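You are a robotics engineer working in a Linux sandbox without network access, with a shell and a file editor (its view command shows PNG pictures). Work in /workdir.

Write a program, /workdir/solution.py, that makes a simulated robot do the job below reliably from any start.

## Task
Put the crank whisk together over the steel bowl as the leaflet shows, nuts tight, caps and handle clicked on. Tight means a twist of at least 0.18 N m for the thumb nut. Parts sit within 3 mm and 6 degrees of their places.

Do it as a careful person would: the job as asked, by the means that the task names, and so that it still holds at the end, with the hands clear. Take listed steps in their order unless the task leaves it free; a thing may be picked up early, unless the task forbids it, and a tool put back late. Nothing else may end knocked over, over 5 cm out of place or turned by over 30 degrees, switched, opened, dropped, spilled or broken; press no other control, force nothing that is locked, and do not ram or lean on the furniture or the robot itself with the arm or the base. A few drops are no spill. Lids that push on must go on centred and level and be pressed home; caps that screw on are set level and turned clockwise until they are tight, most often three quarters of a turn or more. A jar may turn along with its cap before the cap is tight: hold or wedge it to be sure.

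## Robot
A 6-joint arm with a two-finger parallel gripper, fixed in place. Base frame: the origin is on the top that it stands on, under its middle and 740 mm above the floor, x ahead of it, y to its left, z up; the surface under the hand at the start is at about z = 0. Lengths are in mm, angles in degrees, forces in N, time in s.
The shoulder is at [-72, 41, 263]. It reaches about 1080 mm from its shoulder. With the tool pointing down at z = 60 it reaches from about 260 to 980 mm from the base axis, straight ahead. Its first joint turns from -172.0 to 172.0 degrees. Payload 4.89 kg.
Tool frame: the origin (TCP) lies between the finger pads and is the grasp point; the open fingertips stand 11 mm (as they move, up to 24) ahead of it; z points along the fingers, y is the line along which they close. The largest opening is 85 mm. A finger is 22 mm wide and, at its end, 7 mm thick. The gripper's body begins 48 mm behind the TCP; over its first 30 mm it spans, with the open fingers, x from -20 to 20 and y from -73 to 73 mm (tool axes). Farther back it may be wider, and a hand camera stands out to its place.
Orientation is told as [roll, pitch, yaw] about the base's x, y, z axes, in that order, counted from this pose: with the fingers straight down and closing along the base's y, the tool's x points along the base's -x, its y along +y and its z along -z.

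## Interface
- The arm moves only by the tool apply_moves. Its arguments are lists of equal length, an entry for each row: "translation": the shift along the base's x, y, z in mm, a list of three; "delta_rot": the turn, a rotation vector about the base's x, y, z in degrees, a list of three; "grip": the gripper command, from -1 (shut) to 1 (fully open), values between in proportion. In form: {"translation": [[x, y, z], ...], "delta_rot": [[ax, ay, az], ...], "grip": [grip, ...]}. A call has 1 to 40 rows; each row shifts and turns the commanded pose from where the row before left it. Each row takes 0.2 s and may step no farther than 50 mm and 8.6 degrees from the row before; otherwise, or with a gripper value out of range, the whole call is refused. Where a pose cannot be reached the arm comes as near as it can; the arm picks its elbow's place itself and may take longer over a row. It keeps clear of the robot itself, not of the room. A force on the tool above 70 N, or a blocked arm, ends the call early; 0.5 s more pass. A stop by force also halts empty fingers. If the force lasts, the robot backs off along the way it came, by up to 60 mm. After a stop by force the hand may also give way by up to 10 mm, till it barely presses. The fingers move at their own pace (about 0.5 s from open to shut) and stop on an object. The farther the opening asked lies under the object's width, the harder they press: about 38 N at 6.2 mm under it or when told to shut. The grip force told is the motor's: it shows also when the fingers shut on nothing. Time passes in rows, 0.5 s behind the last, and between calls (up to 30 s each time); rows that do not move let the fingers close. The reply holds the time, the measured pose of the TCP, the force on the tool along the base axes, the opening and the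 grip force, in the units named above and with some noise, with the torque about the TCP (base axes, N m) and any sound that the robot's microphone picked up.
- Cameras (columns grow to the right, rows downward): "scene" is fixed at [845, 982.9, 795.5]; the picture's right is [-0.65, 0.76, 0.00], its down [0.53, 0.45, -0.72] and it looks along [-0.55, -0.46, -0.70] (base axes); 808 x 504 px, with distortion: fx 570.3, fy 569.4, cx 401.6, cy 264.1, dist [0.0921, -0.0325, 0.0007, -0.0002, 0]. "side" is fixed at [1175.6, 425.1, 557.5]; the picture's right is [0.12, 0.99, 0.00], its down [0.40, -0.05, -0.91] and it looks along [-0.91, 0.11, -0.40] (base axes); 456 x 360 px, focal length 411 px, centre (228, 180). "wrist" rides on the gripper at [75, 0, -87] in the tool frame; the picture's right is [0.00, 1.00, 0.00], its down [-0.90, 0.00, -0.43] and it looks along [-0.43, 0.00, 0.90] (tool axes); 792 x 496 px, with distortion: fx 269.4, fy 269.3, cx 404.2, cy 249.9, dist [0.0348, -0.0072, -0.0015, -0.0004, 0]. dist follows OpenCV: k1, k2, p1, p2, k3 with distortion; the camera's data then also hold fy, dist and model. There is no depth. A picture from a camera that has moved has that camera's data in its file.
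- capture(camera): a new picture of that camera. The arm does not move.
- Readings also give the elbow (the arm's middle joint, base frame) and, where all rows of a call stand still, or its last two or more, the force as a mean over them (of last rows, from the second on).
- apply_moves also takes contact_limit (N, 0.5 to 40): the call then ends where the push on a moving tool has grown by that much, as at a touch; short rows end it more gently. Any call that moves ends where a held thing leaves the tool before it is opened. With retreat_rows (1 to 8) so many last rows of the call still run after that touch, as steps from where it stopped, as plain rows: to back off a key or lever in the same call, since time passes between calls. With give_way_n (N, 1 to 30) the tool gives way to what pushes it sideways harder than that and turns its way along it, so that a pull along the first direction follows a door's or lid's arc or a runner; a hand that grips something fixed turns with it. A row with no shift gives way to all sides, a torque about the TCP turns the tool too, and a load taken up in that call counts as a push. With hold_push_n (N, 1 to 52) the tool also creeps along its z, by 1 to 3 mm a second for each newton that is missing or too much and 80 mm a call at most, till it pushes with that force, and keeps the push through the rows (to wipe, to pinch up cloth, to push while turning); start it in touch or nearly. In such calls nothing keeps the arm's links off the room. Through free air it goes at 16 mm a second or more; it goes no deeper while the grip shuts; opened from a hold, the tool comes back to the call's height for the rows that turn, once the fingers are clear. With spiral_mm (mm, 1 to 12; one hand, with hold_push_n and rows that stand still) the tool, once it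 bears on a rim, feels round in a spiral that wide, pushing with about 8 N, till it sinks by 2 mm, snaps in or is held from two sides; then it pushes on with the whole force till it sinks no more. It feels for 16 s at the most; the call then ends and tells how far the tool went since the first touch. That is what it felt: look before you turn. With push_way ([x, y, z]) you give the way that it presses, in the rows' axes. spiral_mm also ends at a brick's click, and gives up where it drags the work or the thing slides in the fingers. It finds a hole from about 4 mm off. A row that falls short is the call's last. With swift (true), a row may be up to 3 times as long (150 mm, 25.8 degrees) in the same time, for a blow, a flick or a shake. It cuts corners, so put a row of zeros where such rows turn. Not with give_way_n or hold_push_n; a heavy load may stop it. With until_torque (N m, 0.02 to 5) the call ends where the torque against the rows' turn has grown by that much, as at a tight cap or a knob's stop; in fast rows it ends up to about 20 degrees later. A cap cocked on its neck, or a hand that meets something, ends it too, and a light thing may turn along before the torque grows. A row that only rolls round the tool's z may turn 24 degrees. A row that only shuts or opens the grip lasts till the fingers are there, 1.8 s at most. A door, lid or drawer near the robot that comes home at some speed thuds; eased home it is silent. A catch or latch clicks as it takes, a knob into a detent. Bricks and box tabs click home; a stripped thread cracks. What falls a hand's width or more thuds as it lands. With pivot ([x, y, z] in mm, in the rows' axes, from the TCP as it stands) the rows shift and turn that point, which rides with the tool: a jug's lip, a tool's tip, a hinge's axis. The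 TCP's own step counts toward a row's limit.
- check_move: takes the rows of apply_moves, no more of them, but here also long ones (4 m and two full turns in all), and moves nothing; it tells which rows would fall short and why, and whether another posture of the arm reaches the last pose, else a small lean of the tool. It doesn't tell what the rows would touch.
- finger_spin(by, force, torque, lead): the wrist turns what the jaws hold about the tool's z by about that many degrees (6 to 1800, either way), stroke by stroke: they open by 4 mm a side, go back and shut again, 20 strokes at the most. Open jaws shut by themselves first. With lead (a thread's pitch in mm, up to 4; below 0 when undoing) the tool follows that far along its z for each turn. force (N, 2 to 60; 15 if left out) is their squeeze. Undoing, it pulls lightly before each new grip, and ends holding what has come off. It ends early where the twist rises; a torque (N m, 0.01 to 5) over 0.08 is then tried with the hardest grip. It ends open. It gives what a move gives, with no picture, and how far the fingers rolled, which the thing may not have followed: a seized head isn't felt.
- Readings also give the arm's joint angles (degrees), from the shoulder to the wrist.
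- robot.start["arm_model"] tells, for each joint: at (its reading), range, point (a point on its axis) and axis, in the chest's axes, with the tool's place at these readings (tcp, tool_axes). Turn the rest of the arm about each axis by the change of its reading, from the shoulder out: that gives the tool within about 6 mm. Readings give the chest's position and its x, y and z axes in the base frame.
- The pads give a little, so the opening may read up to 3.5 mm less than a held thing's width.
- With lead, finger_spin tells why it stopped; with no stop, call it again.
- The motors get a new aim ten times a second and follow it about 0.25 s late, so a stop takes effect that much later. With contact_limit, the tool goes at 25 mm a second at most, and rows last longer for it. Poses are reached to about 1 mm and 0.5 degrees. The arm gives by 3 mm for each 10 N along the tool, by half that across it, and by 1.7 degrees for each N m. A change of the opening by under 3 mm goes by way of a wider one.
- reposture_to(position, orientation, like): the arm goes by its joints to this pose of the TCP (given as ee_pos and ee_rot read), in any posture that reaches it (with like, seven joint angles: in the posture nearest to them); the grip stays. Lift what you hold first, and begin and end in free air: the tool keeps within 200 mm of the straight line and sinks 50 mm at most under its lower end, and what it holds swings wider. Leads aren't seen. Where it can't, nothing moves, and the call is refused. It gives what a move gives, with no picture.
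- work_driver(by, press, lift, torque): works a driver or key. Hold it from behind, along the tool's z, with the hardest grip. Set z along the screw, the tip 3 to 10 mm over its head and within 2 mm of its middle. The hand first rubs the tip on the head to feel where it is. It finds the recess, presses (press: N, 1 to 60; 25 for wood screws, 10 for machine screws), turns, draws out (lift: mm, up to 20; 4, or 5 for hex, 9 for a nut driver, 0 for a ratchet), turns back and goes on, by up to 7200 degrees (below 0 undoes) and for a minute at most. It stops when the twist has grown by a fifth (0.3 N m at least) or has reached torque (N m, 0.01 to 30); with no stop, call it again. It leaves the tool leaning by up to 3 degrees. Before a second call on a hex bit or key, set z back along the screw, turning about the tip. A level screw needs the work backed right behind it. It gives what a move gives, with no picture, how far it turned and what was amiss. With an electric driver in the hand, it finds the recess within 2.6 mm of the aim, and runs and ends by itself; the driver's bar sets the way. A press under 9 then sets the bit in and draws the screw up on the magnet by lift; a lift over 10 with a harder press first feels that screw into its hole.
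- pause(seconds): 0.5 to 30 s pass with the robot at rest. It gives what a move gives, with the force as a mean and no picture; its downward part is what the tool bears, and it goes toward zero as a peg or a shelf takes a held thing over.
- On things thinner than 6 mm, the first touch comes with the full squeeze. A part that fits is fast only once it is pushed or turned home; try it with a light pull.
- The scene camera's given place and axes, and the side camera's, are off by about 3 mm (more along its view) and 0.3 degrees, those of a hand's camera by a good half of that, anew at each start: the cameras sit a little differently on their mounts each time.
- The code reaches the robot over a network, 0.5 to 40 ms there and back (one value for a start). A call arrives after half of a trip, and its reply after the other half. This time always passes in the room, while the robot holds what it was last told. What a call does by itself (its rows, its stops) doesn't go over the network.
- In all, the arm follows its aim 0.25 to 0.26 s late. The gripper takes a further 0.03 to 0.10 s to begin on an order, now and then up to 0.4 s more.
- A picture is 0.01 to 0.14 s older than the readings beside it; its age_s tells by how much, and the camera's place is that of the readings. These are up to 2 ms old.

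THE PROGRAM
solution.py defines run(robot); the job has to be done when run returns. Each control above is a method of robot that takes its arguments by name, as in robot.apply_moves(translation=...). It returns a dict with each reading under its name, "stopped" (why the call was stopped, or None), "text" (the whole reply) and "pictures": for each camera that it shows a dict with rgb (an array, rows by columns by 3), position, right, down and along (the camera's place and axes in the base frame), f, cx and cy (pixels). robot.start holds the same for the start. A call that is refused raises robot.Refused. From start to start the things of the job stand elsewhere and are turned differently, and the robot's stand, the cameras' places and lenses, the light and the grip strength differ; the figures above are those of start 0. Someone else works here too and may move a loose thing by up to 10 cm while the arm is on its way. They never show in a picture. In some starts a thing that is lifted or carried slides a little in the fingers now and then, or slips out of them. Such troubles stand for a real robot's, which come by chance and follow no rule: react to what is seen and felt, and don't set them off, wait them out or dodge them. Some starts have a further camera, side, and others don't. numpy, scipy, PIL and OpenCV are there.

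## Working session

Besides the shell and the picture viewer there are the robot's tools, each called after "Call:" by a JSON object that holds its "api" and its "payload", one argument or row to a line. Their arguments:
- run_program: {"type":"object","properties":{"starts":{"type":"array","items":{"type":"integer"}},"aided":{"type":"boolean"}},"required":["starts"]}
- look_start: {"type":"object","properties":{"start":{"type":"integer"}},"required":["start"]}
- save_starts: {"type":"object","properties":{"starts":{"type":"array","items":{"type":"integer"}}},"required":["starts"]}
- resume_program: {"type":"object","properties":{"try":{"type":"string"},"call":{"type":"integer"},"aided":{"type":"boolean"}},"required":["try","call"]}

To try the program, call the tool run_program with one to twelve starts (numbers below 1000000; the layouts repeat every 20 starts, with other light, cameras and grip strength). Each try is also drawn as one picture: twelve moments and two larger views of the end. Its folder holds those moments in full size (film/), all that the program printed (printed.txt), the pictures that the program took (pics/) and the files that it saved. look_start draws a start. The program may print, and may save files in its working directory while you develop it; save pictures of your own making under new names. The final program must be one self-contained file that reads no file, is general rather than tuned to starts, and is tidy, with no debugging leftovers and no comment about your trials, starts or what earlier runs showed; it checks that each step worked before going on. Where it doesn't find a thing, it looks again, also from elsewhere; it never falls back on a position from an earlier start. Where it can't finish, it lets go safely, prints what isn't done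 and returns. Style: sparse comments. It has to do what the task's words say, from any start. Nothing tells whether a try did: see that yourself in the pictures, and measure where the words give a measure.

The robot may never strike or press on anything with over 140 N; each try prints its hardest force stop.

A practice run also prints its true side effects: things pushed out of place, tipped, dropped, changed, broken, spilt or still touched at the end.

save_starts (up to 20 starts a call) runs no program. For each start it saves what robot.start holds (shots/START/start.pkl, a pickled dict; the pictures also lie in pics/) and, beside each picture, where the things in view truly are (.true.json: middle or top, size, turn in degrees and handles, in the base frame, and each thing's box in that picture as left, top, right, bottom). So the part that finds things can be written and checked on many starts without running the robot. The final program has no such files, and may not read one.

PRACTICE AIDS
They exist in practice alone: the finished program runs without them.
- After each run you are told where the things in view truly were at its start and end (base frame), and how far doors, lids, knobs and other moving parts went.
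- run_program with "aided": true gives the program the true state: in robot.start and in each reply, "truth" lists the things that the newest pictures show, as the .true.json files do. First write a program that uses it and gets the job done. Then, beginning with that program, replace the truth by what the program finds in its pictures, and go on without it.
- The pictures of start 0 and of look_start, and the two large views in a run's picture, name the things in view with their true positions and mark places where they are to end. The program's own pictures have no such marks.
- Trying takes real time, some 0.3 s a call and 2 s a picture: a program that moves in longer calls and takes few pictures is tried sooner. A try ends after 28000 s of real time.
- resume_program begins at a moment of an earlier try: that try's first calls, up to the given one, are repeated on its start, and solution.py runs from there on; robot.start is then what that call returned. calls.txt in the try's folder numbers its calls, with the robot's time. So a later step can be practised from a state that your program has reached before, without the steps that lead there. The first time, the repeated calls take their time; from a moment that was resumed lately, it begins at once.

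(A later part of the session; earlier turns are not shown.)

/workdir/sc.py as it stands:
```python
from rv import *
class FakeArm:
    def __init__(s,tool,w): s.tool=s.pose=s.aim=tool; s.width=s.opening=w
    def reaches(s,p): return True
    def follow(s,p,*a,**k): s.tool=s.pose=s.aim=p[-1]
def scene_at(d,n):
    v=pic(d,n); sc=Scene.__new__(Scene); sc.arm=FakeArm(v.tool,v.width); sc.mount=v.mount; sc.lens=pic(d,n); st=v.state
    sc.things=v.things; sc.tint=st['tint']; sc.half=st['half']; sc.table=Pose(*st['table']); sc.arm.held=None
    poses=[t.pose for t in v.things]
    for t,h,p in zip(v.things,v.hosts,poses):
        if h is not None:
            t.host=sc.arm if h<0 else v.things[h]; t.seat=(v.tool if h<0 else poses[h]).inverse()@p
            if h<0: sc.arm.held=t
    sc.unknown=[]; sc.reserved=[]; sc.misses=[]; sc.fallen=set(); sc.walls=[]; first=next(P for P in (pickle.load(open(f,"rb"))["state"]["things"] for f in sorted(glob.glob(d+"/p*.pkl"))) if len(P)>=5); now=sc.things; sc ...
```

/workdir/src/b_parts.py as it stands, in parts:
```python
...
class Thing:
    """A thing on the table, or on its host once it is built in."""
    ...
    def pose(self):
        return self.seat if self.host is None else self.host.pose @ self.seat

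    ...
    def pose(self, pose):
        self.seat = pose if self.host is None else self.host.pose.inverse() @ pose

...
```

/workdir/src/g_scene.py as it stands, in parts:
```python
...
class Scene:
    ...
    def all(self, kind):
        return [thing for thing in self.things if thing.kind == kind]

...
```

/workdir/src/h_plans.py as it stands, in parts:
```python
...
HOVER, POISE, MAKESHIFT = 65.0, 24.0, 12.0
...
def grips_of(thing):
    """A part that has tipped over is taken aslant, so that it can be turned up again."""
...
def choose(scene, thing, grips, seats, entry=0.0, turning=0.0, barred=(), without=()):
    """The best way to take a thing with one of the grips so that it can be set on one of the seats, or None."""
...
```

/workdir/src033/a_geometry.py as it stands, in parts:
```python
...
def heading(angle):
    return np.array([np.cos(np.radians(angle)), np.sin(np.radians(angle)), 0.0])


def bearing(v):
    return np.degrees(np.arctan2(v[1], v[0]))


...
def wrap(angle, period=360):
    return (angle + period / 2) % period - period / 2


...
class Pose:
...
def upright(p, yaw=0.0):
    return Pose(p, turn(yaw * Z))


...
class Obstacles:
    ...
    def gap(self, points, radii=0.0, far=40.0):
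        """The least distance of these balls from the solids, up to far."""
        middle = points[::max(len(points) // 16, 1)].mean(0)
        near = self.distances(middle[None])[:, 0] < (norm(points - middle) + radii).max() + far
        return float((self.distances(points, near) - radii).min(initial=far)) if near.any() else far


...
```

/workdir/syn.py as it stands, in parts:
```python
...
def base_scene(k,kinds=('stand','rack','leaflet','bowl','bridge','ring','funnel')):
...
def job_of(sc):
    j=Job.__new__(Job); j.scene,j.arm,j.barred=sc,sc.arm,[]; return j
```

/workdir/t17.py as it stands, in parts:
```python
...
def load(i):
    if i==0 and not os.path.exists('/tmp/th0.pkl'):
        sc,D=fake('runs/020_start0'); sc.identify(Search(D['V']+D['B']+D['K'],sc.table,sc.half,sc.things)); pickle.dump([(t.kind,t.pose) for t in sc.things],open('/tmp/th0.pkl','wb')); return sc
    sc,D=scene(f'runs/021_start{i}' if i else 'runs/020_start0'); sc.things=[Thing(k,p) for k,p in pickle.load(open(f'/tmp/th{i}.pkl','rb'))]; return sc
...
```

```bash
cd /workdir && cat src/e_arm.py src/f_room.py src/b_parts.py; sed -n 196,208p src/i_job.py
```

```text
# ---------------------------------------------------------------- the arm

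SHOULDER = np.array([60.0, 0.0, 263.0])
UPPER_ARM, FOREARM, WRIST_ASIDE, WRIST_AHEAD, HAND_LENGTH = 425.0, 392.0, 134.0, 100.0, 242.0
JOINT_RANGE = np.array([[-168, 168], [-90, 110], [12, 161], [-60, 268], [18, 162], [-171, 171]])
MOUNT_PLATE = box((-115, 160), (-215, 135), (0, 100))
BASE_COLUMN = rod(78, 100, 335, SHOULDER[0])
POLE = rod(29, 100, 1200, -85, -170)
ELBOW_LID = 38 * circle(6)


def leeway(q):
    return np.minimum(q - JOINT_RANGE[:, 0], JOINT_RANGE[:, 1] - q).min()


def posture(tool, slack=0.0):
    """The joint angles for a pose of the tool, elbow up, or None if it is out of range."""
    wrist = tool.p - HAND_LENGTH * tool.axis - SHOULDER
    if np.hypot(*wrist[:2]) < WRIST_ASIDE + 15:
        return None
    swing = bearing(wrist) - np.degrees(np.arcsin(WRIST_ASIDE / np.hypot(*wrist[:2])))
    out, left = heading(swing), heading(swing + 90)
    ahead = unit(cross(tool.axis, left))
    x, z = (wrist - WRIST_AHEAD * ahead) @ np.c_[out, Z]
    bend = np.arccos(np.clip((x * x + z * z - UPPER_ARM ** 2 - FOREARM ** 2) / (2 * UPPER_ARM * FOREARM), -1, 1))
    lift = np.arctan2(x, z) - np.arctan2(FOREARM * np.sin(bend), UPPER_ARM + FOREARM * np.cos(bend))
    q = np.degrees([np.radians(swing), lift, bend, lift + bend - np.arctan2(-ahead[2], ahead @ out), np.arccos(tool.axis @ left),
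                    np.arctan2(tool.R[:, 0] @ cross(ahead, tool.axis), -tool.R[:, 0] @ ahead)])
    return q if leeway(q) >= -slack else None


def skeleton(q):
    """The tool's pose at these joint angles, and balls (x, y, z, radius) along the upper arm, forearm and wrist."""
    out, left = heading(q[0]), heading(q[0] + 90)
    pitch = q[1] + q[2] - q[3]
    upper, fore, ahead, down = (out * np.sin(a) + Z * np.cos(a) for a in np.radians([q[1], q[1] + q[2], pitch + 90, pitch + 180]))
    elbow = SHOULDER + UPPER_ARM * upper
    end = elbow + FOREARM * fore
    wrist = end + WRIST_ASIDE * left + WRIST_AHEAD * ahead
    axis = left * np.cos(np.radians(q[4])) + down * np.sin(np.radians(q[4]))
    x = turn(q[5] * axis) @ -ahead

    def balls(a, b, count, radius):
        return np.append(a, radius) + np.outer(np.arange(count) / (count - 1), np.append(b - a, 0))

    lid = np.c_[elbow + 187 * left + ELBOW_LID @ [out, Z, left], np.full(len(ELBOW_LID), 22)]
    return (Pose(wrist + HAND_LENGTH * axis, np.c_[x, cross(axis, x), axis]),
            np.vstack([balls(SHOULDER + 138 * left, elbow + 138 * left, 9, 58), lid]), balls(elbow + 7 * left, end + 7 * left, 10, 50),
            np.vstack([balls(end - 10 * left, end + WRIST_ASIDE * left, 4, 50), balls(wrist - 115 * ahead, wrist, 4, 48),
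                       balls(wrist - 20 * axis, wrist + 90 * axis, 4, 46)]))


def line(a, b, gap=15.0):
    count = int(max(norm(b.p - a.p) / gap, norm(turn_vector(b.R @ a.R.T)) / 8)) + 1
    return [a.toward(b, (i + 1) / count) for i in range(count)]


class Arm:
    """Turns poses into rows and keeps track of the commanded pose."""

    def __init__(self, robot):
        self.robot, self.reply = robot, robot.start
        self.aim, self.opening, self.heard = self.tool, self.width, ""
        self.held, self.span, self.lost = None, 0.0, None

    @property
    def tool(self):
        return Pose(self.reply["ee_pos"], Rotation.from_euler("xyz", self.reply["ee_rot"], degrees=True).as_matrix() @ DOWN)

    pose = tool

    @property
    def width(self):
        return float(np.clip(self.reply["grip_width"], 0, 85))

    def rows(self, poses):
        """The rows through these poses, rounded as the robot takes them, and where they end."""
        shifts, turns, at = [], [], self.aim
        for pose in poses:
            shifts.append((pose.p - at.p).round(1))
            turns.append(turn_vector(pose.R @ at.R.T).round(2))
            at = at.nudged(np.r_[shifts[-1], turns[-1]])
        grip = float(np.clip(self.opening / 42.5 - 1, -1, 1))
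        return dict(translation=np.array(shifts).tolist(), delta_rot=np.array(turns).tolist(), grip=[grip] * len(poses)), at

    def take(self, reply, aim=None):
        self.reply = reply
        self.heard += reply["text"]
        note(reply)  #D
        self.aim = self.tool if aim is None or reply["stopped"] or norm(aim.p - self.tool.p) > 12 else aim
        if self.held is not None and (self.width < 0.6 or "left the tool" in (reply["stopped"] or "")):
            self.lost = self.let_go(None)
            raise Trouble(f"the {self.lost.kind} slipped out of the fingers")
        if self.held is not None and self.width < self.span - 12:
            thing, self.span = self.held, self.width
            thing.pose, thing.fell = thing.pose.shifted(min(self.tool.p[2] - 14 - thing.skin[:, 2].max(), 0) * Z), True
            raise Trouble(f"the {thing.kind} slid down and hangs by its top")
        return reply

    def let_go(self, host):
        thing, self.held = self.held, None
        thing.hand_over(host)
        return thing

    def send(self, poses, **options):
        rows, end = self.rows(poses)
        return self.take(self.robot.apply_moves(**rows, **options), None if "hold_push_n" in options else end)

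    def reaches(self, poses):
        picks = np.unique(np.linspace(0, len(poses) - 1, 40).round().astype(int))
        try:
            verdict = self.robot.check_move(**self.rows([poses[i] for i in picks])[0])
            if verdict.get("would fall short"): log("   short:", verdict["text"][:200])  #D
            return not verdict.get("would fall short")
        except self.robot.Refused:
            return True

    def follow(self, poses, step, **options):
        """Goes through the poses, easing in and out, at step mm a row (one number, or one for each pose)."""
        steps, poses = np.broadcast_to(step, len(poses)), [self.aim, *poses]
        marks = np.cumsum([0] + [max(norm(b.p - a.p) / step, norm(turn_vector(b.R @ a.R.T)) / np.clip(step / 3, 2, 8), 1e-6)
                                 for a, b, step in zip(poses, poses[1:], steps)])
        ramp = 2 if steps.max() > 6 else 0
        count = int(np.ceil(marks[-1])) + ramp
        pace = np.minimum(np.minimum(np.arange(count) + 0.5, count - np.arange(count) - 0.5) / max(ramp, 0.5), 1)
        places = np.minimum(np.interp(np.cumsum(pace) / pace.sum() * marks[-1], marks, np.arange(len(poses))), len(poses) - 1.000001)
        rows = [poses[int(place)].toward(poses[int(place) + 1], place % 1) for place in places]
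        for first in range(0, count, 40):
            batch = rows[first:first + 40]
            stopped = self.send(batch, **options)["stopped"]
            if stopped or norm(self.tool.p - batch[-1].p) > 12 or angle_between(self.tool.axis, batch[-1].axis) > 3:
                raise Trouble(f"the arm stopped on its way ({stopped or 'it fell short'})")

    def feel(self, goal, limit, step=4.0):
        """Goes straight to a pose unless something is in the way; tells whether it got there."""
        return not self.send(line(self.aim, goal, step)[:40], contact_limit=limit)["stopped"] and norm(self.tool.p - goal.p) < 5

    def settle(self, goal, within=0.5):
        """Corrects the pose till the measured one is over the goal, or the tool bears on something."""
        for attempt in range(10):
            error = self.tool.p - goal.p
            there = norm(error[:2]) < within and abs(error[2]) < 2 * within + 0.3 and norm(turn_vector(self.tool.R @ goal.R.T)) < 0.4
            if there or norm(np.array(self.reply["force"])) > 7:
                return
            drift = self.tool.p - self.aim.p
            self.aim = Pose(self.aim.p + np.where(np.abs(drift) > 1.3, 0.8, 0.35) * drift, self.tool.R)
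            if not self.feel(goal.shifted(0.2 * heading(137 * attempt)), 10, 3):
                return

    def grip(self, opening):
        self.opening = opening
        return self.send([self.aim])

    def press(self, force, rows=5, **options):
        return self.send([self.aim] * rows, hold_push_n=force, push_way=[0, 0, -1], **options)

    def ease(self):
        """Takes the push off the tool."""
        self.follow([self.aim.shifted(0.2 * np.clip(self.reply["force"][2], 0.5, 30) * Z)], 2)
        self.aim = self.tool


# ---------------------------------------------------------------- keeping clear

def with_margin(gap, margin):
    """A gap less its margin, most of which may be given up where there is no other way."""
    return max(gap - margin, gap / margin - 0.25) if gap > 0 else gap - margin


class Clearance:
    """Tells how far the arm, the hand and its load stay from the table, the robot and the given solids."""
    BODY, POST = Obstacles([BASE_COLUMN, POLE]), Obstacles([POLE])

    def __init__(self, solids, width, load=None):
        self.obstacles = Obstacles([MOUNT_PLATE, *solids])
        self.fingers, self.hand = hand_skin(round(width))
        self.load = load

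    def of_hand(self, tool):
        fingers, hand = tool.out(self.fingers), tool.out(self.hand)
        if fingers[:, 2].min() < 0.7:
            return -1.0
        gap = min(self.obstacles.gap(fingers) - 1, with_margin(self.obstacles.gap(hand), 4), hand[:, 2].min() - 4)
        if self.load is not None:
            load = tool.out(self.load)
            gap = min(gap, self.obstacles.gap(load) - 2, load[:, 2].min() - 2)
        return gap

    def of_arm(self, q):
        tool, upper, fore, wrist = skeleton(q)
        balls = np.vstack([upper[2:], fore, wrist])
        hand = np.vstack([tool.out(self.hand[::5]), *([] if self.load is None else [tool.out(self.load[::5])])])
        outer = np.vstack([np.c_[hand, np.zeros(len(hand))], wrist])
        inner = np.vstack([upper[:9], fore[:5]])
        own = (norm(outer[:, None, :3] - inner[:, :3]) - outer[:, None, 3] - inner[:, 3]).min()
        return min(with_margin(self.obstacles.gap(balls[:, :3], balls[:, 3]), 8), (balls[:, 2] - balls[:, 3]).min() - 8, own,
                   self.BODY.gap(outer[:, :3], outer[:, 3]), self.POST.gap(balls[3:, :3], balls[3:, 3]))

    def strain(self, poses):
        """How tight a short way is; infinite where it is blocked or out of reach."""
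        total, last = 0.0, None
        for tool in poses:
            q = posture(tool)
            if q is None or (last is not None and np.abs(q - last).max() > 45):
                return np.inf
            gap, last = min(self.of_hand(tool), self.of_arm(q)), q
            if gap < 0:
                return np.inf
            total += 12 / (gap + 1) + 4 / (leeway(q) + 3)
        return total / len(poses)

    def gap(self, tool):
        q = posture(tool, 30)
        return -99.0 if q is None else min(self.of_hand(tool), self.of_arm(q), 10 * leeway(q))

    def lowest(self, tool):
        return min(tool.out(points)[:, 2].min() for points in (self.fingers, self.hand, self.load) if points is not None)


class Lattice:
    """Poses round the joints' straight way from start to goal: shifted to the sides, and to several heights."""
    ASIDE, LEVELS = np.arange(-200, 201, 50.0), np.array([40, 70, 105, 140, 175, 210, 250, 290, 340, 400])

    def __init__(self, clearance, start, goal):
        first, last = posture(start, np.inf), posture(goal, np.inf)
        count = int(np.abs((last - first) * [2, 2, 1.5, 1, 1, 0.7]).max() / 7) + 2
        self.clearance, self.spine = clearance, [start, *(skeleton(q)[0] for q in np.linspace(first, last, count + 1)[1:-1]), goal]
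        lows = np.array([clearance.lowest(tool) for tool in self.spine])
        self.levels = np.unique([*self.LEVELS[np.abs(self.LEVELS[:, None] - lows[[0, -1]]).min(1) > 12], *lows[[0, -1]]])
        chord = flat(goal.p - start.p)
        aside = unit(cross(Z, chord) if norm(chord) > 60 else flat(goal.p - SHOULDER))
        ground = np.array([tool.p - low * Z for tool, low in zip(self.spine, lows)])[:, None] + self.ASIDE[:, None] * aside
        self.places = ground[:, :, None] + self.levels[:, None] * Z
        self.nodes = np.arange(self.places[..., 0].size).reshape(self.places.shape[:3])
        self.ends = [self.nodes[i, len(self.ASIDE) // 2, np.searchsorted(self.levels, lows[i])] for i in (0, -1)]

    def pose(self, node):
        index = np.unravel_index(node, self.nodes.shape)
        return Pose(self.places[index], self.spine[index[0]].R)

    def links(self):
        """The nodes at both ends of each link, and its length, in which turning counts too."""
        padded = np.pad(self.nodes, 1, constant_values=-1)
        pairs = np.hstack([[self.nodes.ravel(), np.roll(padded, shift, (0, 1, 2))[1:-1, 1:-1, 1:-1].ravel()]
                           for shift in itertools.product((0, -1), (-1, 0, 1), (-1, 0, 1)) if any(shift)])
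        a, b = pairs[:, pairs[1] >= 0]
        turned_by = np.cumsum([0] + [norm(turn_vector(u.R @ v.R.T)) for u, v in zip(self.spine, self.spine[1:])])
        spots = np.c_[self.places.reshape(-1, 3), np.repeat(3 * turned_by, self.nodes[0].size)]
        return a, b, norm(spots[b] - spots[a]) + 1

    def way(self, tolls):
        """The cheapest clear way with the gap before each of its poses, or None; gaps are worked out only where needed."""
        (a, b, lengths), (start, goal) = self.links(), self.ends
        gaps = np.full(self.nodes.size, np.nan)
        gaps[start] = self.clearance.gap(self.pose(start))
        least, guesses, narrows = min(gaps[start] - 0.5, 0), np.full(self.nodes.size, 99.0), np.full(len(a), np.nan)

        def price(gap):
            return np.where(gap < least, np.inf, (np.maximum(25 - gap, 0) / 5) ** 3)

        for _ in range(200):
            gap = np.where(np.isnan(gaps), guesses, gaps)
            rates = tolls.ravel() + price(gap)
            weights = lengths * (1 + (rates[a] + rates[b]) / 2 + price(np.nan_to_num(narrows, nan=99.0)))
            cost, before = dijkstra(sparse.csr_matrix((weights, (a, b)), 2 * gaps.shape), indices=start, return_predecessors=True)
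            if cost[goal] == np.inf:
                return None
            path = [goal]
            while path[0] != start:
                path.insert(0, before[path[0]])
            fresh = [node for node in path if np.isnan(gaps[node])]
            for node in fresh:
                gaps[node] = self.clearance.gap(self.pose(node))
                if gaps[node] < 20 and self.clearance.of_hand(self.pose(node)) <= gaps[node]:
                    below = slice(node - node % len(self.levels), node)
                    guesses[below] = np.minimum(guesses[below], max(gaps[node], 1))
            if fresh:
                continue
            used = [np.flatnonzero((a == u) & (b == v))[0] for u, v in zip(path, path[1:])]
            unsure = [i for i in used if np.isnan(narrows[i]) and gaps[a[i]] + gaps[b[i]] < lengths[i] + 10]
            for i in unsure:
                narrows[i] = min(map(self.clearance.gap, line(self.pose(a[i]), self.pose(b[i]), 10)))
            if all(narrows[i] > min(gaps[a[i]], gaps[b[i]], 25) - 3 and narrows[i] >= least for i in unsure):
                return [self.pose(node) for node in path[1:]], np.fmin(np.minimum(gaps[a], gaps[b]), narrows)[used]
        return None


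# ---------------------------------------------------------------- the parts and the hand

POST, SPINDLE, TAB, CRANK_ARM = 128.0, 42.0, 64.0, 50.0


def turned(*sections, hole=0.0, dome=0.0):
    """A round part from its sections (radius, bottom, top), with a hole in its top or a dome on it."""
    rods, top = [rod(*section) for section in sections], sections[-1][2]
    edges = [rim(r, z, face) for r, low, high in sections for z, face in ((low, -1), (high, 1))]
    if dome:
        return Shape([*rods, rod(3, top, top + dome)], edges, rods, rods)
    return Shape(rods, [*edges, rim(hole, top, hole=True)], rods)


def both(make):
    return [item for side in (-1, 1) for item in make(side)]


STAND_RODS = both(lambda s: [rod(11, 30, 93, s * POST), rod(4, 93, 158, s * POST)])
CRANK_SOLIDS = [rod(29, 0, 10), box((0, 56.5), (-7, 7), (37, 45)), rod(10.6, 10, 45), rod(3, 45, 63, CRANK_ARM)]
LEVER = Shape(CRANK_SOLIDS, [rim(2.8, 62.5, x=CRANK_ARM), *[
    edge for z, face in ((45, 1), (37, -1)) for edge in (
        np.roll(rim(6.8, z, face, CRANK_ARM), 7, 0)[:14],
        *both(lambda s: [ridge([10, 7 * s, z], [50, 7 * s, z], face * Z, s * Y, 1.5)]))]], CRANK_SOLIDS[3:])
RACK_ENDS = both(lambda s: [box((s * 119 - 5, s * 119 + 5), (-33, 33), (8, 104))])
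SHEET = Pose(ZERO, turn(59.5 * X))
SHAPES = {
    "stand": Shape(
        [box((-155, 155), (-70, 70), (0, 18)), rod(63, 18, 23), *both(lambda s: [rod(15, 18, 30, s * POST)]), *STAND_RODS],
        [top_ridges((-154.5, 154.5), (-69.5, 69.5), 16.5), *both(lambda s: [rim(11, 93, x=s * POST)])], STAND_RODS),
    "ring": Shape([rod(56, 0, 11)], [rim(56, 11), rim(56, 0, -1), rim(44, 11, hole=True)], [rod(56, 0, 11)]),
    "bowl": Shape([rod(44, 0, 12), rod(75, 12, 30), rod(88, 30, 55), rod(100, 55, 103)], [rim(101, 102)],
                  cover=[rod(62, 12, 30), rod(80, 30, 55), rod(88, 55, 80), rod(94, 80, 102)]),
    "spacer": turned((11, 0, 40), hole=4.5),
    "bridge": Shape(
        [box((-147, 147), (-29, 29), (0, 12)), box((-20, 20), (29, 84), (0, 12)), rod(9, 12, 16), rod(4, 16, 73)],
        [top_ridges((-147, 147), (-29, 29), 12), top_ridges((-20, 20), (28, 84), 12), rim(11.5, 12, y=TAB, hole=True),
         *both(lambda s: [rim(5, 12, x=s * POST, hole=True), rim(21.25, 12, x=s * SPINDLE, hole=True)])]),
    "nut": turned((9, 0, 4), (14.7, 4, 16), hole=4.4),
    "whisk": Shape([rod(17.5, -99, -72), rod(11, -72, -55), rod(4.5, -55, -12), rod(20.5, -12, 0), rod(25, 0, 4), rod(4, 4, 32)],
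                   [rim(25, 0, -1), rim(25, 4), rim(20.5, -8, -1), rim(16.5, -12, -1)],
                   [rod(25, 0, 4), rod(20.5, -8, 0), rod(2.6, -28, -12), rod(3.6, -39, -28), rod(3.7, 4, 22), rod(3, 22, 32)],
                   [rod(2.6, -39, -12), rod(16.5, -12, -8), rod(20.5, -8, 0), rod(25, 0, 4), rod(3, 4, 32)]),
    "gear": turned((14.3, 0, 10), (9, 10, 18), hole=4.1),
    "cap": turned((8, 0, 12.2), dome=2.2),
    "funnel": Shape([rod(11, 0, 28), rod(19, 28, 38), rod(25, 38, 46), rod(29, 46, 63)], [rim(29, 63), rim(10.5, 0, -1)],
                    [rod(29, 52, 63), rod(10.8, 2, 22)], [rod(10.5, 0, 28), rod(14, 28, 38), rod(20, 38, 51), rod(29, 51, 63)]),
    "crank": Shape(CRANK_SOLIDS, [rim(29, 10), rim(29, 0, -1), rim(10.6, 45), rim(4.5, 45, hole=True), LEVER.edges], CRANK_SOLIDS[2:]),
    "handle": turned((11, 0, 19), (11.7, 19, 33.5), dome=4.5),
    "blue cap": turned((10.5, 0, 14.2), dome=2.8),
    "rack": Shape([box((-124, 124), (-33, 33), (104, 112)), box((-124, 124), (-40, 40), (0, 8)), *RACK_ENDS],
                  [top_ridges((-124, 124), (-33, 33), 112), top_ridges((-124, 124), (-40, 40), 8)]),
    "leaflet": Shape([box((-218, 218), (0, 308), (-10, 8)).moved(SHEET), box((-218, 218), (0, 195), (0, 3))]),
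}


class Thing:
    """A thing on the table, or on its host once it is built in."""

    def __init__(self, kind, pose, score=1.0):
        self.kind, self.shape, self.score = kind, SHAPES[kind], score
        self.host, self.seat, self.fell = None, pose, False

    @property
    def pose(self):
        return self.seat if self.host is None else self.host.pose @ self.seat

    @pose.setter
    def pose(self, pose):
        self.seat = pose if self.host is None else self.host.pose.inverse() @ pose

    def hand_over(self, host):
        pose, self.host = self.pose, host
        self.pose = pose

    @property
    def skin(self):
        return self.pose.out(skin_of(self.kind))

    @property
    def solids(self):
        return [solid.moved(self.pose) for solid in self.shape.solids]

    @property
    def cover(self):
        return [solid.moved(self.pose) for solid in self.shape.cover]


@functools.lru_cache(maxsize=None)
def skin_of(kind):
    return np.vstack([solid.skin(5 if solid.half.max() < 35 else 14) for solid in SHAPES[kind].solids])


def tip_ahead(width):
    return np.sqrt(57.15 ** 2 - (width / 2 - 6) ** 2) - 32.85


def finger_solids(width):
    tip, half = tip_ahead(width), width / 2
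    return both(lambda s: [box((-11, 11), sorted((s * half, s * (half + 8))), (tip - 9, tip)),
                           box((-11, 11), sorted((s * half, s * (half + 13))), (tip - 38, tip - 9))])


def knuckle_solids(width):
    tip, half = tip_ahead(width), width / 2
    return [box((-20, 20), (-63 - 0.14 * width, 63 + 0.14 * width), (-95, -52)),
            *both(lambda s: [box((-14, 14), sorted((s * half, s * (half + 23))), (tip - 46, tip - 35)),
                             box((-19.5, 19.5), sorted((s * 0.5 * half, s * (0.75 * half + 43))), (-52, tip - 44))])]


HOUSING = [rod(39, -150, -86), box((-58, -30), (-18, 18), (-126, -82)), box((30, 70), (-17, 17), (-124, -89)),
           box((66, 100), (-17, 17), (-119, -82))]


@functools.lru_cache(maxsize=None)
def hand_skin(width):
    """Points on the fingers, and on the rest of the hand."""
    return (np.vstack([solid.skin(6) for solid in finger_solids(width)]),
            np.vstack([solid.skin(13) for solid in knuckle_solids(width) + HOUSING]))
        if not arm.feel(tool.shifted(0.03 * plan.back), 12):
            self.barred.append(tool)
            raise Trouble("the hand met something")
        arm.settle(tool, 0.7)
        arm.grip(0)
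        if not self.take_hold(thing, tool):
            arm.lost = thing
            arm.grip(plan.grip.opening)
            raise Trouble("the grasp missed")
        self.safe = tool.shifted(plan.lift[-1])
        if not all(arm.feel(tool.shifted(shift), 15) for shift in plan.lift):
            self.barred.append(tool)
            arm.feel(tool, 8)
```

```bash
cd /workdir; sleep 420; cat paper/out_4_44.txt; cat t84.py; cat syn.py; grep -il "rack" runs/*/printed.txt | head
```

```text
4 8/18 ok picks 18 hard [] [] 60s
5 15/4 ok picks 17 hard [] [] 62s
6 8/10 ok picks 18 hard [] [] 62s
7 16/3 ok picks 19 hard [] ['  drag [ 94.6 458.5 142.3] [ 0.  0. -1.]'] 88s
8 6/8 ok picks 17 hard [] [] 52s
9 8/17 ok picks 18 hard [] [] 77s
10 3/16 ok picks 18 hard [] [] 69s
11 2/4 ok picks 18 hard [] [] 56s
12 12/3 ok picks 17 hard [] [] 61s
13 17/17 ok picks 18 hard [] [] 60s
14 3/16 ok picks 18 hard [] [] 63s
15 18/13 ok picks 18 hard [] [] 50s
16 19/13 ok picks 18 hard [] [] 51s
from syn import *
import time
from multiprocessing import Pool
def one(a):
    k,kind=a
    sc,F=base_scene(k,()); j=job_of(sc); rack=sc.all('rack')[0]; out=[]
    around=Obstacles(rack.solids+sc.all('leaflet')[0].solids+sc.all('bridge')[0].solids)
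    for x in range(190,560,35):
        for y in range(60,320,35):
            t=Thing(kind,Pose(F.out(np.array([x,y,0.]))))
            if norm(flat(t.pose.p-SHOULDER))>1005 or around.gap(t.skin)<8: continue
            sc.things.append(t); p=j.plan_to_move([t]); sc.things.remove(t)
            out.append((x,y,p and p.cost,norm(flat(t.pose.p-SHOULDER))))
    return k,kind,out,(F.inverse()@rack.pose).p
if __name__=='__main__':
    t0=time.time()
    with Pool(2) as P: R=P.map(one,[(k,'gear') for k in (0,1,4,7,11,14,15,17)],1)
    pickle.dump(R,open('t84.pkl','wb'))
    for k,kind,out,rp in R:
        print('layout',k,kind,'rack',rp[:2].round()); G={(x,y):c for x,y,c,r in out}
        for y in range(305,50,-35): print(''.join('  .' if (x,y) not in G else '  X' if G[x,y] is None else '%3d'%G[x,y] for x in range(190,560,35)))
    print(time.time()-t0)
from sc import *
import dev
LAY=pickle.load(open('layouts.pkl','rb'))
def base_scene(k,kinds=('stand','rack','leaflet','bowl','bridge','ring','funnel')):
    d=[x for x in glob.glob('runs/031_*')+glob.glob('runs/033_*') if int(x.split('start')[1])%20==k][0]
    n=next(i for i in range(5,60) if len(pickle.load(open(f'{d}/p{i:03d}.pkl','rb'))['state']['things'])>=5)
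    sc,v=scene_at(d,n); F=Pose(*LAY[k]['F'])
    sc.table,sc.half=F,np.array([675.,432.]); sc.walls=[]
    first=[Thing(a,Pose(p,R)) for a,p,R,h in v.state['things']]; sc.things=first; sc.raise_walls()
    sc.things=first+[Thing(a,F@Pose(p,R)) for a,p,R in LAY[k]['things'] if a in kinds and a not in LARGE]
    sc.arm.tool=sc.arm.aim=sc.arm.pose=v.tool
    return sc,F
def job_of(sc):
    j=Job.__new__(Job); j.scene,j.arm,j.barred=sc,sc.arm,[]; return j
runs/003_start1/printed.txt
runs/004_start1/printed.txt
```

```bash
cd /workdir && cat t84.out; cat src/z_debug.py; cat mkdrops.py; grep -i rack runs/003_start1/printed.txt | head -3; ls runs/034_start0 | head -20; cat runs/034_start0/printed.txt | head
```

```text
layout 0 gear rack [320. 127.]
  .  .  8  3  2  2  .  .  .  .  .
  .  .  3  1  2  2  3  .  .  .  .
  .  .  4  1  2  3  4  8  .  .  .
  .  .  3  3  3  5 20 24  X  .  .
  .  .  .  .  .  .  .  .  X  X  .
  .  .  .  .  .  .  .  . 33 24  .
  .  .  .  .  .  .  .  . 23  5  4
  3  3  3  3  3  3  3  3  2  2  3
layout 1 gear rack [318. 131.]
  .  .  .  3  1  1  2  3  .  .  .
  .  .  .  2  1  1  2  2  3  .  .
  .  .  .  4  2  2  2  3  5  6  .
  .  .  .  3  3  3  5 16 24 10  .
  .  .  .  .  .  .  .  .  X 25  5
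  .  .  .  .  .  .  .  . 19  9  3
  .  .  .  .  .  .  .  .  5  4  2
  5  3  3  3  3  3  3  3  2  1  2
layout 4 gear rack [327. 108.]
  .  .  4  1  1  2  2  2  3  .  .
  .  .  2  1  1  1  2  2  3  .  .
  .  .  1  1  1  1  1  2  3  3  .
  .  .  3  2  2  2  2  3  5  4  .
  .  .  .  .  .  .  .  . 24 10  4
  .  .  .  .  .  .  .  .  . 25  5
  .  .  .  .  .  .  .  .  .  9  4
  .  .  .  .  .  .  .  .  .  2  2
layout 7 gear rack [300. 113.]
  .  .  4  1  1  1  2  3  .  .  .
  .  .  2  1  1  1  2  2  .  .  .
  .  .  1  1  1  1  2  3  3  .  .
  .  .  3  2  2  3  3  4  7  5  .
  .  .  .  .  .  .  .  . 25  5  .
  .  .  .  .  .  .  .  .  X  8  .
  .  .  .  .  .  .  .  . 21  5  3
  .  .  .  .  .  .  .  .  3  2  3
layout 11 gear rack [287. 158.]
  .  .  3  1  1  1  2  2  3  .  .
  .  .  2  1  1  1  2  2  3  .  .
  .  .  9  3  3  3  3  4  3  3  .
  .  .  .  .  .  .  . 18  3  3  3
  .  .  .  .  .  .  . 25 15  3  3
  .  .  .  .  .  .  .  8  5  2  2
  3  3  3  .  .  .  .  3  1  2  2
  1  2  2  2  2  2  2  1  1  1  2
layout 14 gear rack [304. 122.]
  .  .  .  3  1  1  1  2  3  .  .
  .  .  .  2  1  1  1  2  2  3  .
  .  .  .  2  1  1  1  2  2  3  .
  .  .  5  3  3  3  3  3  3  2  4
  .  .  .  .  .  .  .  . 24  4  3
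  .  .  .  .  .  .  .  . 18  4  3
  .  .  .  .  .  .  .  .  6  2  2
  .  .  .  3  3  3  3  3  2  2  2
layout 15 gear rack [289. 135.]
  .  .  3  1  2  2  2  .  .  .  .
  .  .  2  1  1  2  2  3  .  .  .
  .  .  4  2  1  1  2  3  3  .  .
  .  .  .  3  3  3  4  4  4  .  .
  .  .  .  .  .  .  . 10  5  4  .
  .  .  .  .  .  .  .  . 13  5  .
  3  .  .  .  .  .  . 19  6  3  3
  2  2  2  3  .  .  .  3  3  2  3
layout 17 gear rack [289. 133.]
  .  6  2  1  2  2  2  .  .  .  .
  .  3  1  1  1  2  2  3  .  .  .
  .  8  3  2  2  2  3  5  5  .  .
  5  3  3  3  3  5  7 16 23  .  .
  .  .  .  .  .  .  .  X 31  7  .
  .  .  .  .  .  .  .  . 23  5  .
  .  .  .  .  .  .  .  .  4  3  3
  3  3  3  3  3  3  3  2  2  2  3
320.0916028022766


import pickle, time, traceback  #D
DEBUG = {"n": 0, "calls": 0}  #D
#D
#D
def log(*items):  #D
    def text(x):  #D
        if isinstance(x, (float, np.floating)): return f"{x:.2f}"  #D
        if isinstance(x, np.ndarray): return "[" + " ".join(f"{v:.1f}" for v in x.ravel()) + "]"  #D
        if isinstance(x, (list, tuple)): return "(" + " ".join(map(text, x)) + ")"  #D
        return str(x)  #D
    with open("log.txt", "a") as f: print(*map(text, items), file=f)  #D
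#D
#D
def note(reply):  #D
    DEBUG["calls"] += 1  #D
    with open("replies.txt", "a") as f: print(DEBUG["calls"], reply["text"].replace("\n", " | "), file=f)  #D
    sounds = [line for line in reply["text"].splitlines() if any(w in line for w in ("sound", "heard", "click", "thud", "crack"))]  #D
    if reply["stopped"] or sounds: log("   ! call", DEBUG["calls"], str(reply["stopped"]).split(";")[0][:110], *sounds)  #D
#D
#D
def keep(view, scene, reply):  #D
    DEBUG["n"] += 1  #D
    log(f"   pic {DEBUG['n']}")  #D
    pickle.dump(dict(tool=(view.tool.p, view.tool.R), width=view.width, mount=(view.mount.p, view.mount.R), focal=view.focal, centre=view.centre, dist=view.dist, png=cv2.imencode(".png", view.rgb)[1], state=state(scene), truth=reply.get("truth"), time=scene.arm.reply["time_s"]), open(f"p{DEBUG['n']:03d}.pkl", "wb"))  #D
#D
#D
def state(scene):  #D
    hosts = [None if t.host is None else -1 if t.host is scene.arm else scene.things.index(t.host) for t in scene.things]  #D
    return dict(things=[(t.kind, t.pose.p, t.pose.R, h) for t, h in zip(scene.things, hosts)], tint=scene.tint, half=scene.half, table=None if scene.table is None else (scene.table.p, scene.table.R))  #D
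#D
#D
def dump(scene):  #D
    import resource  #D
    log("END", scene.arm.reply["time_s"], time.process_time(), resource.getrusage(resource.RUSAGE_SELF).ru_maxrss // 1000, "MB")  #D
    pickle.dump(state(scene), open("end.pkl", "wb"))  #D
#D
#D
DROPS, UNTIL = [], 99  #D
TESTS = {}  #D
#D
#D
def pick_test(robot):  #D
    global DROPS, UNTIL  #D
    for key, (drops, until) in TESTS.items():  #D
        if norm(np.array(robot.start["ee_pos"][:2]) - key) < 2: DROPS, UNTIL = list(drops), until  #D
#D
#D
def test_drop(job):  #D
    kind, tilt, height, *aside = DROPS.pop(0)  #D
    arm, scene, thing = job.arm, job.scene, job.arm.held  #D
    log("TEST DROP", kind, tilt, height)  #D
    spots = [spot.shifted(height * Z) for spot in free_spots(scene, thing, tilt, 90)]  #D
    if aside: spots = [job.goal @ Pose([*aside[0], height], turn(tilt * X) @ turn(aside[1] * Z))]  #D
    if job.carry(spots, 0) is None: log("   no way to drop"); return  #D
    job.safe = None  #D
    arm.lost = arm.let_go(None)  #D
    arm.grip(arm.width + 25)  #D
    raise Trouble("test drop")  #D
# mkdrops.py: writes the per-start test table into z_debug (empty table = normal)
import pickle,re,sys
def write(table):
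    X={s:pickle.load(open(f'/workdir/shots/{s}/start.pkl','rb'))['ee_pos'] for s in table}
    T={(X[s][0],X[s][1]):v for s,v in table.items()}
    t=open('/workdir/src/z_debug.py').read()
    t=re.sub(r'TESTS = .*  #D',f'TESTS = {T!r}  #D',t)
    open('/workdir/src/z_debug.py','w').write(t)
if __name__=='__main__': write({})
rack [-1.4  0.9 -1.7] [-1.4  0.9 -1.7] [0.0, -0.1, 90.1] [-0.2, -0.1, -0.7] 112.4
calls.txt
end.pkl
film
film.png
log.txt
p001.pkl
p002.pkl
p003.pkl
p004.pkl
p005.pkl
p006.pkl
p007.pkl
p008.pkl
p009.pkl
p010.pkl
p011.pkl
p012.pkl
p013.pkl
p014.pkl
p015.pkl
Stopped, as the gear could not be built in: no way to take it. Not built in: gear, cap, cap, funnel, crank, handle, blue cap.
```

```bash
cd /workdir && sed -n 1,239p src/a_geometry.py
```

```text
"""Assembles the crank whisk over the steel bowl, in the order of the leaflet. Millimetres and degrees."""
import collections
import contextlib
import functools
import itertools

import cv2
import numpy as np
from scipy import ndimage, sparse
from scipy.sparse.csgraph import dijkstra
from scipy.spatial.transform import Rotation

X, Y, Z = np.eye(3)
ZERO = np.zeros(3)
DOWN = np.diag([-1.0, 1.0, -1.0])


class Trouble(Exception):
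    """A step did not go as meant."""


class Missing(Exception):
    """Something that the job needs is nowhere to be seen."""


# ---------------------------------------------------------------- geometry

def norm(v):
    return np.sqrt(np.einsum("...i,...i", v, v))


def cross(a, b):
    return np.array([a[1] * b[2] - a[2] * b[1], a[2] * b[0] - a[0] * b[2], a[0] * b[1] - a[1] * b[0]])


def unit(v):
    return v / np.maximum(norm(v), 1e-9)[..., None]


def turn(vector):
    return cv2.Rodrigues(np.radians(np.asarray(vector, float)))[0]


def turn_vector(matrix):
    return Rotation.from_matrix(matrix).as_rotvec(degrees=True)


def heading(angle):
    return np.array([np.cos(np.radians(angle)), np.sin(np.radians(angle)), 0.0])


def bearing(v):
    return np.degrees(np.arctan2(v[1], v[0]))


def angle_between(a, b):
    return np.degrees(np.arccos(np.clip(a @ b, -1, 1)))


def wrap(angle, period=360):
    return (angle + period / 2) % period - period / 2


def flat(v):
    return v * (X + Y)


class Pose:
    def __init__(self, p=ZERO, R=np.eye(3)):
        self.p, self.R = np.array(p, float), np.array(R, float)

    def __matmul__(self, other):
        return Pose(self.out(other.p), self.R @ other.R)

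    def inverse(self):
        return Pose(-self.p @ self.R, self.R.T)

    def out(self, points):
        return np.asarray(points) @ self.R.T + self.p

    def into(self, points):
        return (np.asarray(points) - self.p) @ self.R

    def shifted(self, by):
        return Pose(self.p + by, self.R)

    def nudged(self, twist):
        return Pose(self.p + twist[:3], turn(twist[3:]) @ self.R)

    def toward(self, other, share):
        return self.nudged(share * np.r_[other.p - self.p, turn_vector(other.R @ self.R.T)])

    @property
    def axis(self):
        return self.R[:, 2]

    @property
    def yaw(self):
        return bearing(self.R[:, 0])

    @property
    def tilt(self):
        return angle_between(self.axis, Z)

    @property
    def roll(self):
        return -bearing(-self.R[2]) if self.tilt > 10 else 0.0


def upright(p, yaw=0.0):
    return Pose(p, turn(yaw * Z))


def along(p, axis):
    x = unit(cross(Y if abs(axis[1]) < 0.9 else X, axis))
    return Pose(p, np.c_[x, cross(axis, x), axis])


def tool_pose(p, yaw, lean=0.0):
    """Fingers down, the camera behind as seen along yaw; lean tips the fingers forward."""
    return Pose(p, turn(yaw * Z) @ turn(-lean * Y) @ DOWN)


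class Solid:
    """A box, or a cylinder along its z, given by its half sizes."""

    def __init__(self, pose, half, round_):
        self.pose, self.half, self.round = pose, np.array(half, float), round_

    def moved(self, pose):
        return Solid(pose @ self.pose, self.half, self.round)

    def hides(self, points, eye):
        o = self.pose.into(eye)
        d = self.pose.into(points) - o + 1e-9
        t = np.sort([(-self.half - o) / d, (self.half - o) / d], axis=0)
        enter, leave = t[0].max(-1), t[1].min(-1)
        if self.round:
            a, b = (d[..., :2] ** 2).sum(-1), d[..., :2] @ o[:2]
            root = np.sqrt(np.maximum(b * b - a * (o[:2] @ o[:2] - self.half[0] ** 2), 0))
            enter, leave = np.maximum(enter, (-b - root) / a), np.minimum(leave, (-b + root) / a)
        return (enter < leave) & (enter < 1) & (leave > 0)

    def skin(self, gap):
        """Points over the surface, no farther apart than gap."""
        x, y, z = (np.linspace(-h, h, int(np.ceil(2 * h / gap)) + 1) for h in self.half)
        if self.round:
            r = self.half[0]
            rings = [(r, h) for h in z] + [(q, h) for q in np.arange(r - gap, 0, -gap) for h in z[[0, -1]]]
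            points = np.vstack([q * circle(max(6, int(6.3 * q / gap) + 1)) + h * Z for q, h in rings])
        else:
            points = np.array(list(itertools.product(x, y, z)))
            points = points[(np.abs(points) > self.half - 1e-6).any(1)]
        return self.pose.out(points)


def circle(count):
    a = (np.arange(count) + 0.5) * 2 * np.pi / count
    return np.c_[np.cos(a), np.sin(a), np.zeros(count)]


def box(x, y, z):
    low, high = np.array([x, y, z], float).T
    return Solid(Pose((low + high) / 2), (high - low) / 2, False)


def rod(radius, z0, z1, x=0.0, y=0.0):
    return Solid(Pose([x, y, (z0 + z1) / 2]), [radius, radius, (z1 - z0) / 2], True)


class Obstacles:
    def __init__(self, solids):
        self.axes = np.float32([solid.pose.R.T for solid in solids]).reshape(-1, 3, 3)
        self.centres = self.axes @ np.float32([solid.pose.p for solid in solids]).reshape(-1, 3, 1)
        self.halves = np.float32([solid.half for solid in solids]).reshape(-1, 3, 1)
        self.round = np.array([solid.round for solid in solids], bool)

    def distances(self, points, which=slice(None)):
        q, round_ = np.abs(self.axes[which] @ np.float32(points).T - self.centres[which]), self.round[which]
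        q[round_, 0] = np.sqrt(q[round_, 0] ** 2 + q[round_, 1] ** 2)
        q[round_, 1] = -1e3
        q -= self.halves[which]
        return np.sqrt((np.maximum(q, 0) ** 2).sum(1)) + np.minimum(q.max(1), 0)

    def gap(self, points, radii=0.0, far=40.0):
        """The least distance of these balls from the solids, up to far."""
        middle = points[::max(len(points) // 16, 1)].mean(0)
        near = self.distances(middle[None])[:, 0] < (norm(points - middle) + radii).max() + far
        return float((self.distances(points, near) - radii).min(initial=far)) if near.any() else far


def hidden_by(solids, points, eye):
    hidden = np.zeros(np.shape(points)[:-1], bool)
    for solid in solids:
        hidden |= solid.hides(points, eye)
    return hidden


def rim(radius, z, face=1, x=0.0, y=0.0, hole=False):
    """Edge samples of a circle: place, tangent and the normals of the two faces that meet there."""
    out = circle(int(np.clip(4 * radius, 24, 120)))
    return np.stack([radius * out + [x, y, z], np.cross(Z, out), face * Z + 0 * out, -out if hole else out], 1)


def ridge(a, b, first, second, gap=3.0):
    a, b = np.array(a, float), np.array(b, float)
    count = int(np.clip(norm(b - a) / gap, 4, 50))
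    return np.array([[a + (b - a) * (i + 0.5) / count, unit(b - a), first, second] for i in range(count)])


def top_ridges(x, y, z):
    return np.vstack([ridge([x[0], v, z], [x[1], v, z], Z, s * Y) for v, s in zip(y, (-1, 1))]
                     + [ridge([u, y[0], z], [u, y[1], z], Z, s * X) for u, s in zip(x, (-1, 1))])


class Shape:
    """Solids for clearance and hiding; edges and the flanks of rods for fitting to pictures."""

    def __init__(self, solids, edges=(), flanks=(), cover=None):
        self.solids, self.flanks = solids, flanks
        self.cover = solids if cover is None else cover
        self.edges = np.vstack(edges) if len(edges) else np.zeros((0, 4, 3))

    def outline(self, eye, creases):
        """Places, tangents and outward directions of the edges seen from eye, in the shape's axes."""
        place, tangent, first, second = self.edges.transpose(1, 0, 2)
        sight = unit(eye - place)
        a, b = (first * sight).sum(1), (second * sight).sum(1)
        keep = (a * b < 0) | (creases & (a > 0) & (b > 0))
        parts = [np.stack([place, tangent, unit(first + second)], 1)[keep]]
        for flank in self.flanks:
            offset, radius, half = flat(eye - flank.pose.p), flank.half[0], flank.half[2]
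            if norm(offset) > 1.5 * radius:
                for side in (-1, 1):
                    out = heading(bearing(offset) + side * np.degrees(np.arccos(radius / norm(offset))))
                    count = max(3, int(half))
                    parts.append(np.array([[flank.pose.p + radius * out + h * Z, Z, out]
                                           for h in (np.arange(count) + 0.5) / count * 2 * half - half]))
        return np.vstack(parts).transpose(1, 0, 2)
```

```bash
cd /workdir && cat > t85.py <<'E'
from syn import *
import time
R=pickle.load(open('t84.pkl','rb'))
for k,kind,out,rp in R:
    if k not in (0,17): continue
    sc,F=base_scene(k,()); j=job_of(sc); rack=sc.all('rack')[0]; home=rack.pose
    for x,y,c,r in out:
        if c is not None and c<22: continue
        t=Thing(kind,Pose(F.out(np.array([x,y,0.])))); sc.things.append(t); res=[]; t0=time.process_time()
        grips=[g for g in grips_of(t) if g.cost<MAKESHIFT]
        for a in range(0,360,45):
            for yaw in (-16,0,16):
                rack.pose=upright(home.p+38*heading(a),home.yaw+yaw)
                if Obstacles(rack.solids).gap(t.skin)<4: continue
                p=choose(sc,t,grips,[t.pose])
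                res.append((round(p.cost,1) if p else 99,round(wrap(a-bearing(t.pose.p-home.p))),yaw))
        rack.pose=home; sc.things.remove(t)
        print(k,x,y,c and round(c),round(r),sorted(res)[:5],round(time.process_time()-t0),flush=True)
E
timeout 560 python3 t85.py; cat paper/out_4_44.txt | tail -n +14
```

```text
0 435 200 25 965 [(np.float64(3.5), -122, -16), (np.float64(3.8), -167, -16), (np.float64(4.7), -77, -16), (np.float64(4.9), -122, 0), (np.float64(6.0), -77, 0)] 20
0 470 95 23 937 [(np.float64(2.5), 102, 16), (np.float64(2.5), 147, 16), (np.float64(3.1), -168, 16), (np.float64(3.1), 57, 16), (np.float64(3.3), 147, 0)] 30
0 470 130 34 955 [(np.float64(4.0), 89, 16), (np.float64(4.2), 134, 16), (np.float64(5.4), 179, 16), (np.float64(6.4), 44, 16), (np.float64(7.5), 134, 0)] 21
0 470 165 None 974 [(np.float64(5.4), -149, -16), (np.float64(5.7), 166, -16), (np.float64(6.2), -104, -16), (np.float64(9.5), 121, 16), (np.float64(19.6), 166, 16)] 16
0 470 200 None 994 [(np.float64(4.1), -116, -16), (np.float64(4.4), -161, -16), (np.float64(5.4), 154, -16), (np.float64(5.8), -71, -16), (np.float64(6.2), -161, 0)] 14
0 505 130 24 985 [(np.float64(4.0), 179, 16), (np.float64(4.3), 134, 16), (np.float64(4.4), 89, 16), (np.float64(4.7), 179, -16), (np.float64(5.0), 134, -16)] 21
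0 505 165 None 1003 [(np.float64(5.1), -146, -16), (np.float64(5.2), 169, -16), (np.float64(5.2), 169, 16), (np.float64(5.8), 169, 0), (np.float64(5.9), 124, 16)] 20
17 435 165 None 936 [(np.float64(3.4), -148, -16), (np.float64(3.4), 167, -16), (np.float64(4.5), -103, -16), (np.float64(6.6), -58, -16), (np.float64(6.7), -148, 0)] 26
17 470 130 23 952 [(np.float64(2.6), -179, 16), (np.float64(2.8), 136, 16), (np.float64(3.1), -179, -16), (np.float64(3.2), 136, 0), (np.float64(3.3), -179, 0)] 28
17 470 165 31 967 [(np.float64(3.2), -145, -16), (np.float64(3.3), 170, -16), (np.float64(3.5), 170, 16), (np.float64(3.9), -145, 0), (np.float64(3.9), 125, 16)] 29
17 470 200 24 984 [(np.float64(3.4), -156, -16), (np.float64(3.7), -111, -16), (np.float64(3.7), 159, -16), (np.float64(4.0), -156, 0), (np.float64(4.3), -66, -16)] 28
17 17/18 ok picks 18 hard [] [] 73s
18 17/3 ok picks 17 hard [] [] 73s
19 11/8 ok picks 18 hard [('cap', '21.7')] [] 73s
20 2/16 ok picks 17 hard [] [] 68s
21 1/13 ok picks 19 hard [] [] 78s
22 8/3 ok picks 22 hard [('nut', '26.4')] [] 85s
24 1/8 ok picks 18 hard [] [] 76s
```

```bash
cd /workdir && cat paper/out_4_44.txt | tail -n +20; pgrep -af paper.py; cat ed.py build.py; git status 2>/dev/null | head -3; grep -n "shift_rack" src/*.py
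```

```text
24 1/8 ok picks 18 hard [] [] 76s
23 0/13 ok picks 18 hard [('blue', '23.8')] ['  drag [161.  220.4 144.3] [-0.1 -0.2 -1'] 110s
25 5/17 ok picks 18 hard [] [] 68s
26 17/9 ok picks 18 hard [] [] 68s
28 13/6 ok picks 18 hard [] [] 93s
27 0/13 ok picks 19 hard [('gear', '25.6')] ['  drag [142.8 227.8 144.3] [-0.1 -0.2 -1'] 119s
30 2/4 ok picks 17 hard [] [] 62s
29 18/1 ok picks 19 hard [] [] 80s
32 17/3 ok picks 20 hard [] [] 91s
31 16/10 ok picks 19 hard [] ['  drag [ 73.4 487.8 142.3] [ 0.  0. -1.]', '  drag [ 73.4 487.8 142.3] [ 0.  0. -1.]'] 120s
33 17/8 ok picks 17 hard [] [] 75s
34 15/18 ok picks 18 hard [] ['  drag [ 213.  -470.2  142.3] [ 0.  0. -', '  drag [ 213.  -470.2  142.3] [ 0.  0. -'] 120s
def sub(f,a,b,n=1):
    s=open('/workdir/src/'+f).read(); assert s.count(a)==n,(f,a,s.count(a)); open('/workdir/src/'+f,'w').write(s.replace(a,b))
import glob,sys
final=len(sys.argv)>1
text=''.join(open(f).read() for f in sorted(glob.glob('/workdir/src/*.py')) if not(final and 'z_debug' in f))
if final: text=''.join(l for l in text.splitlines(True) if not l.rstrip().endswith('#D'))
compile(text,'solution.py','exec'); open('/workdir/solution.py','w').write(text); print(len(text.splitlines()),'lines')
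```

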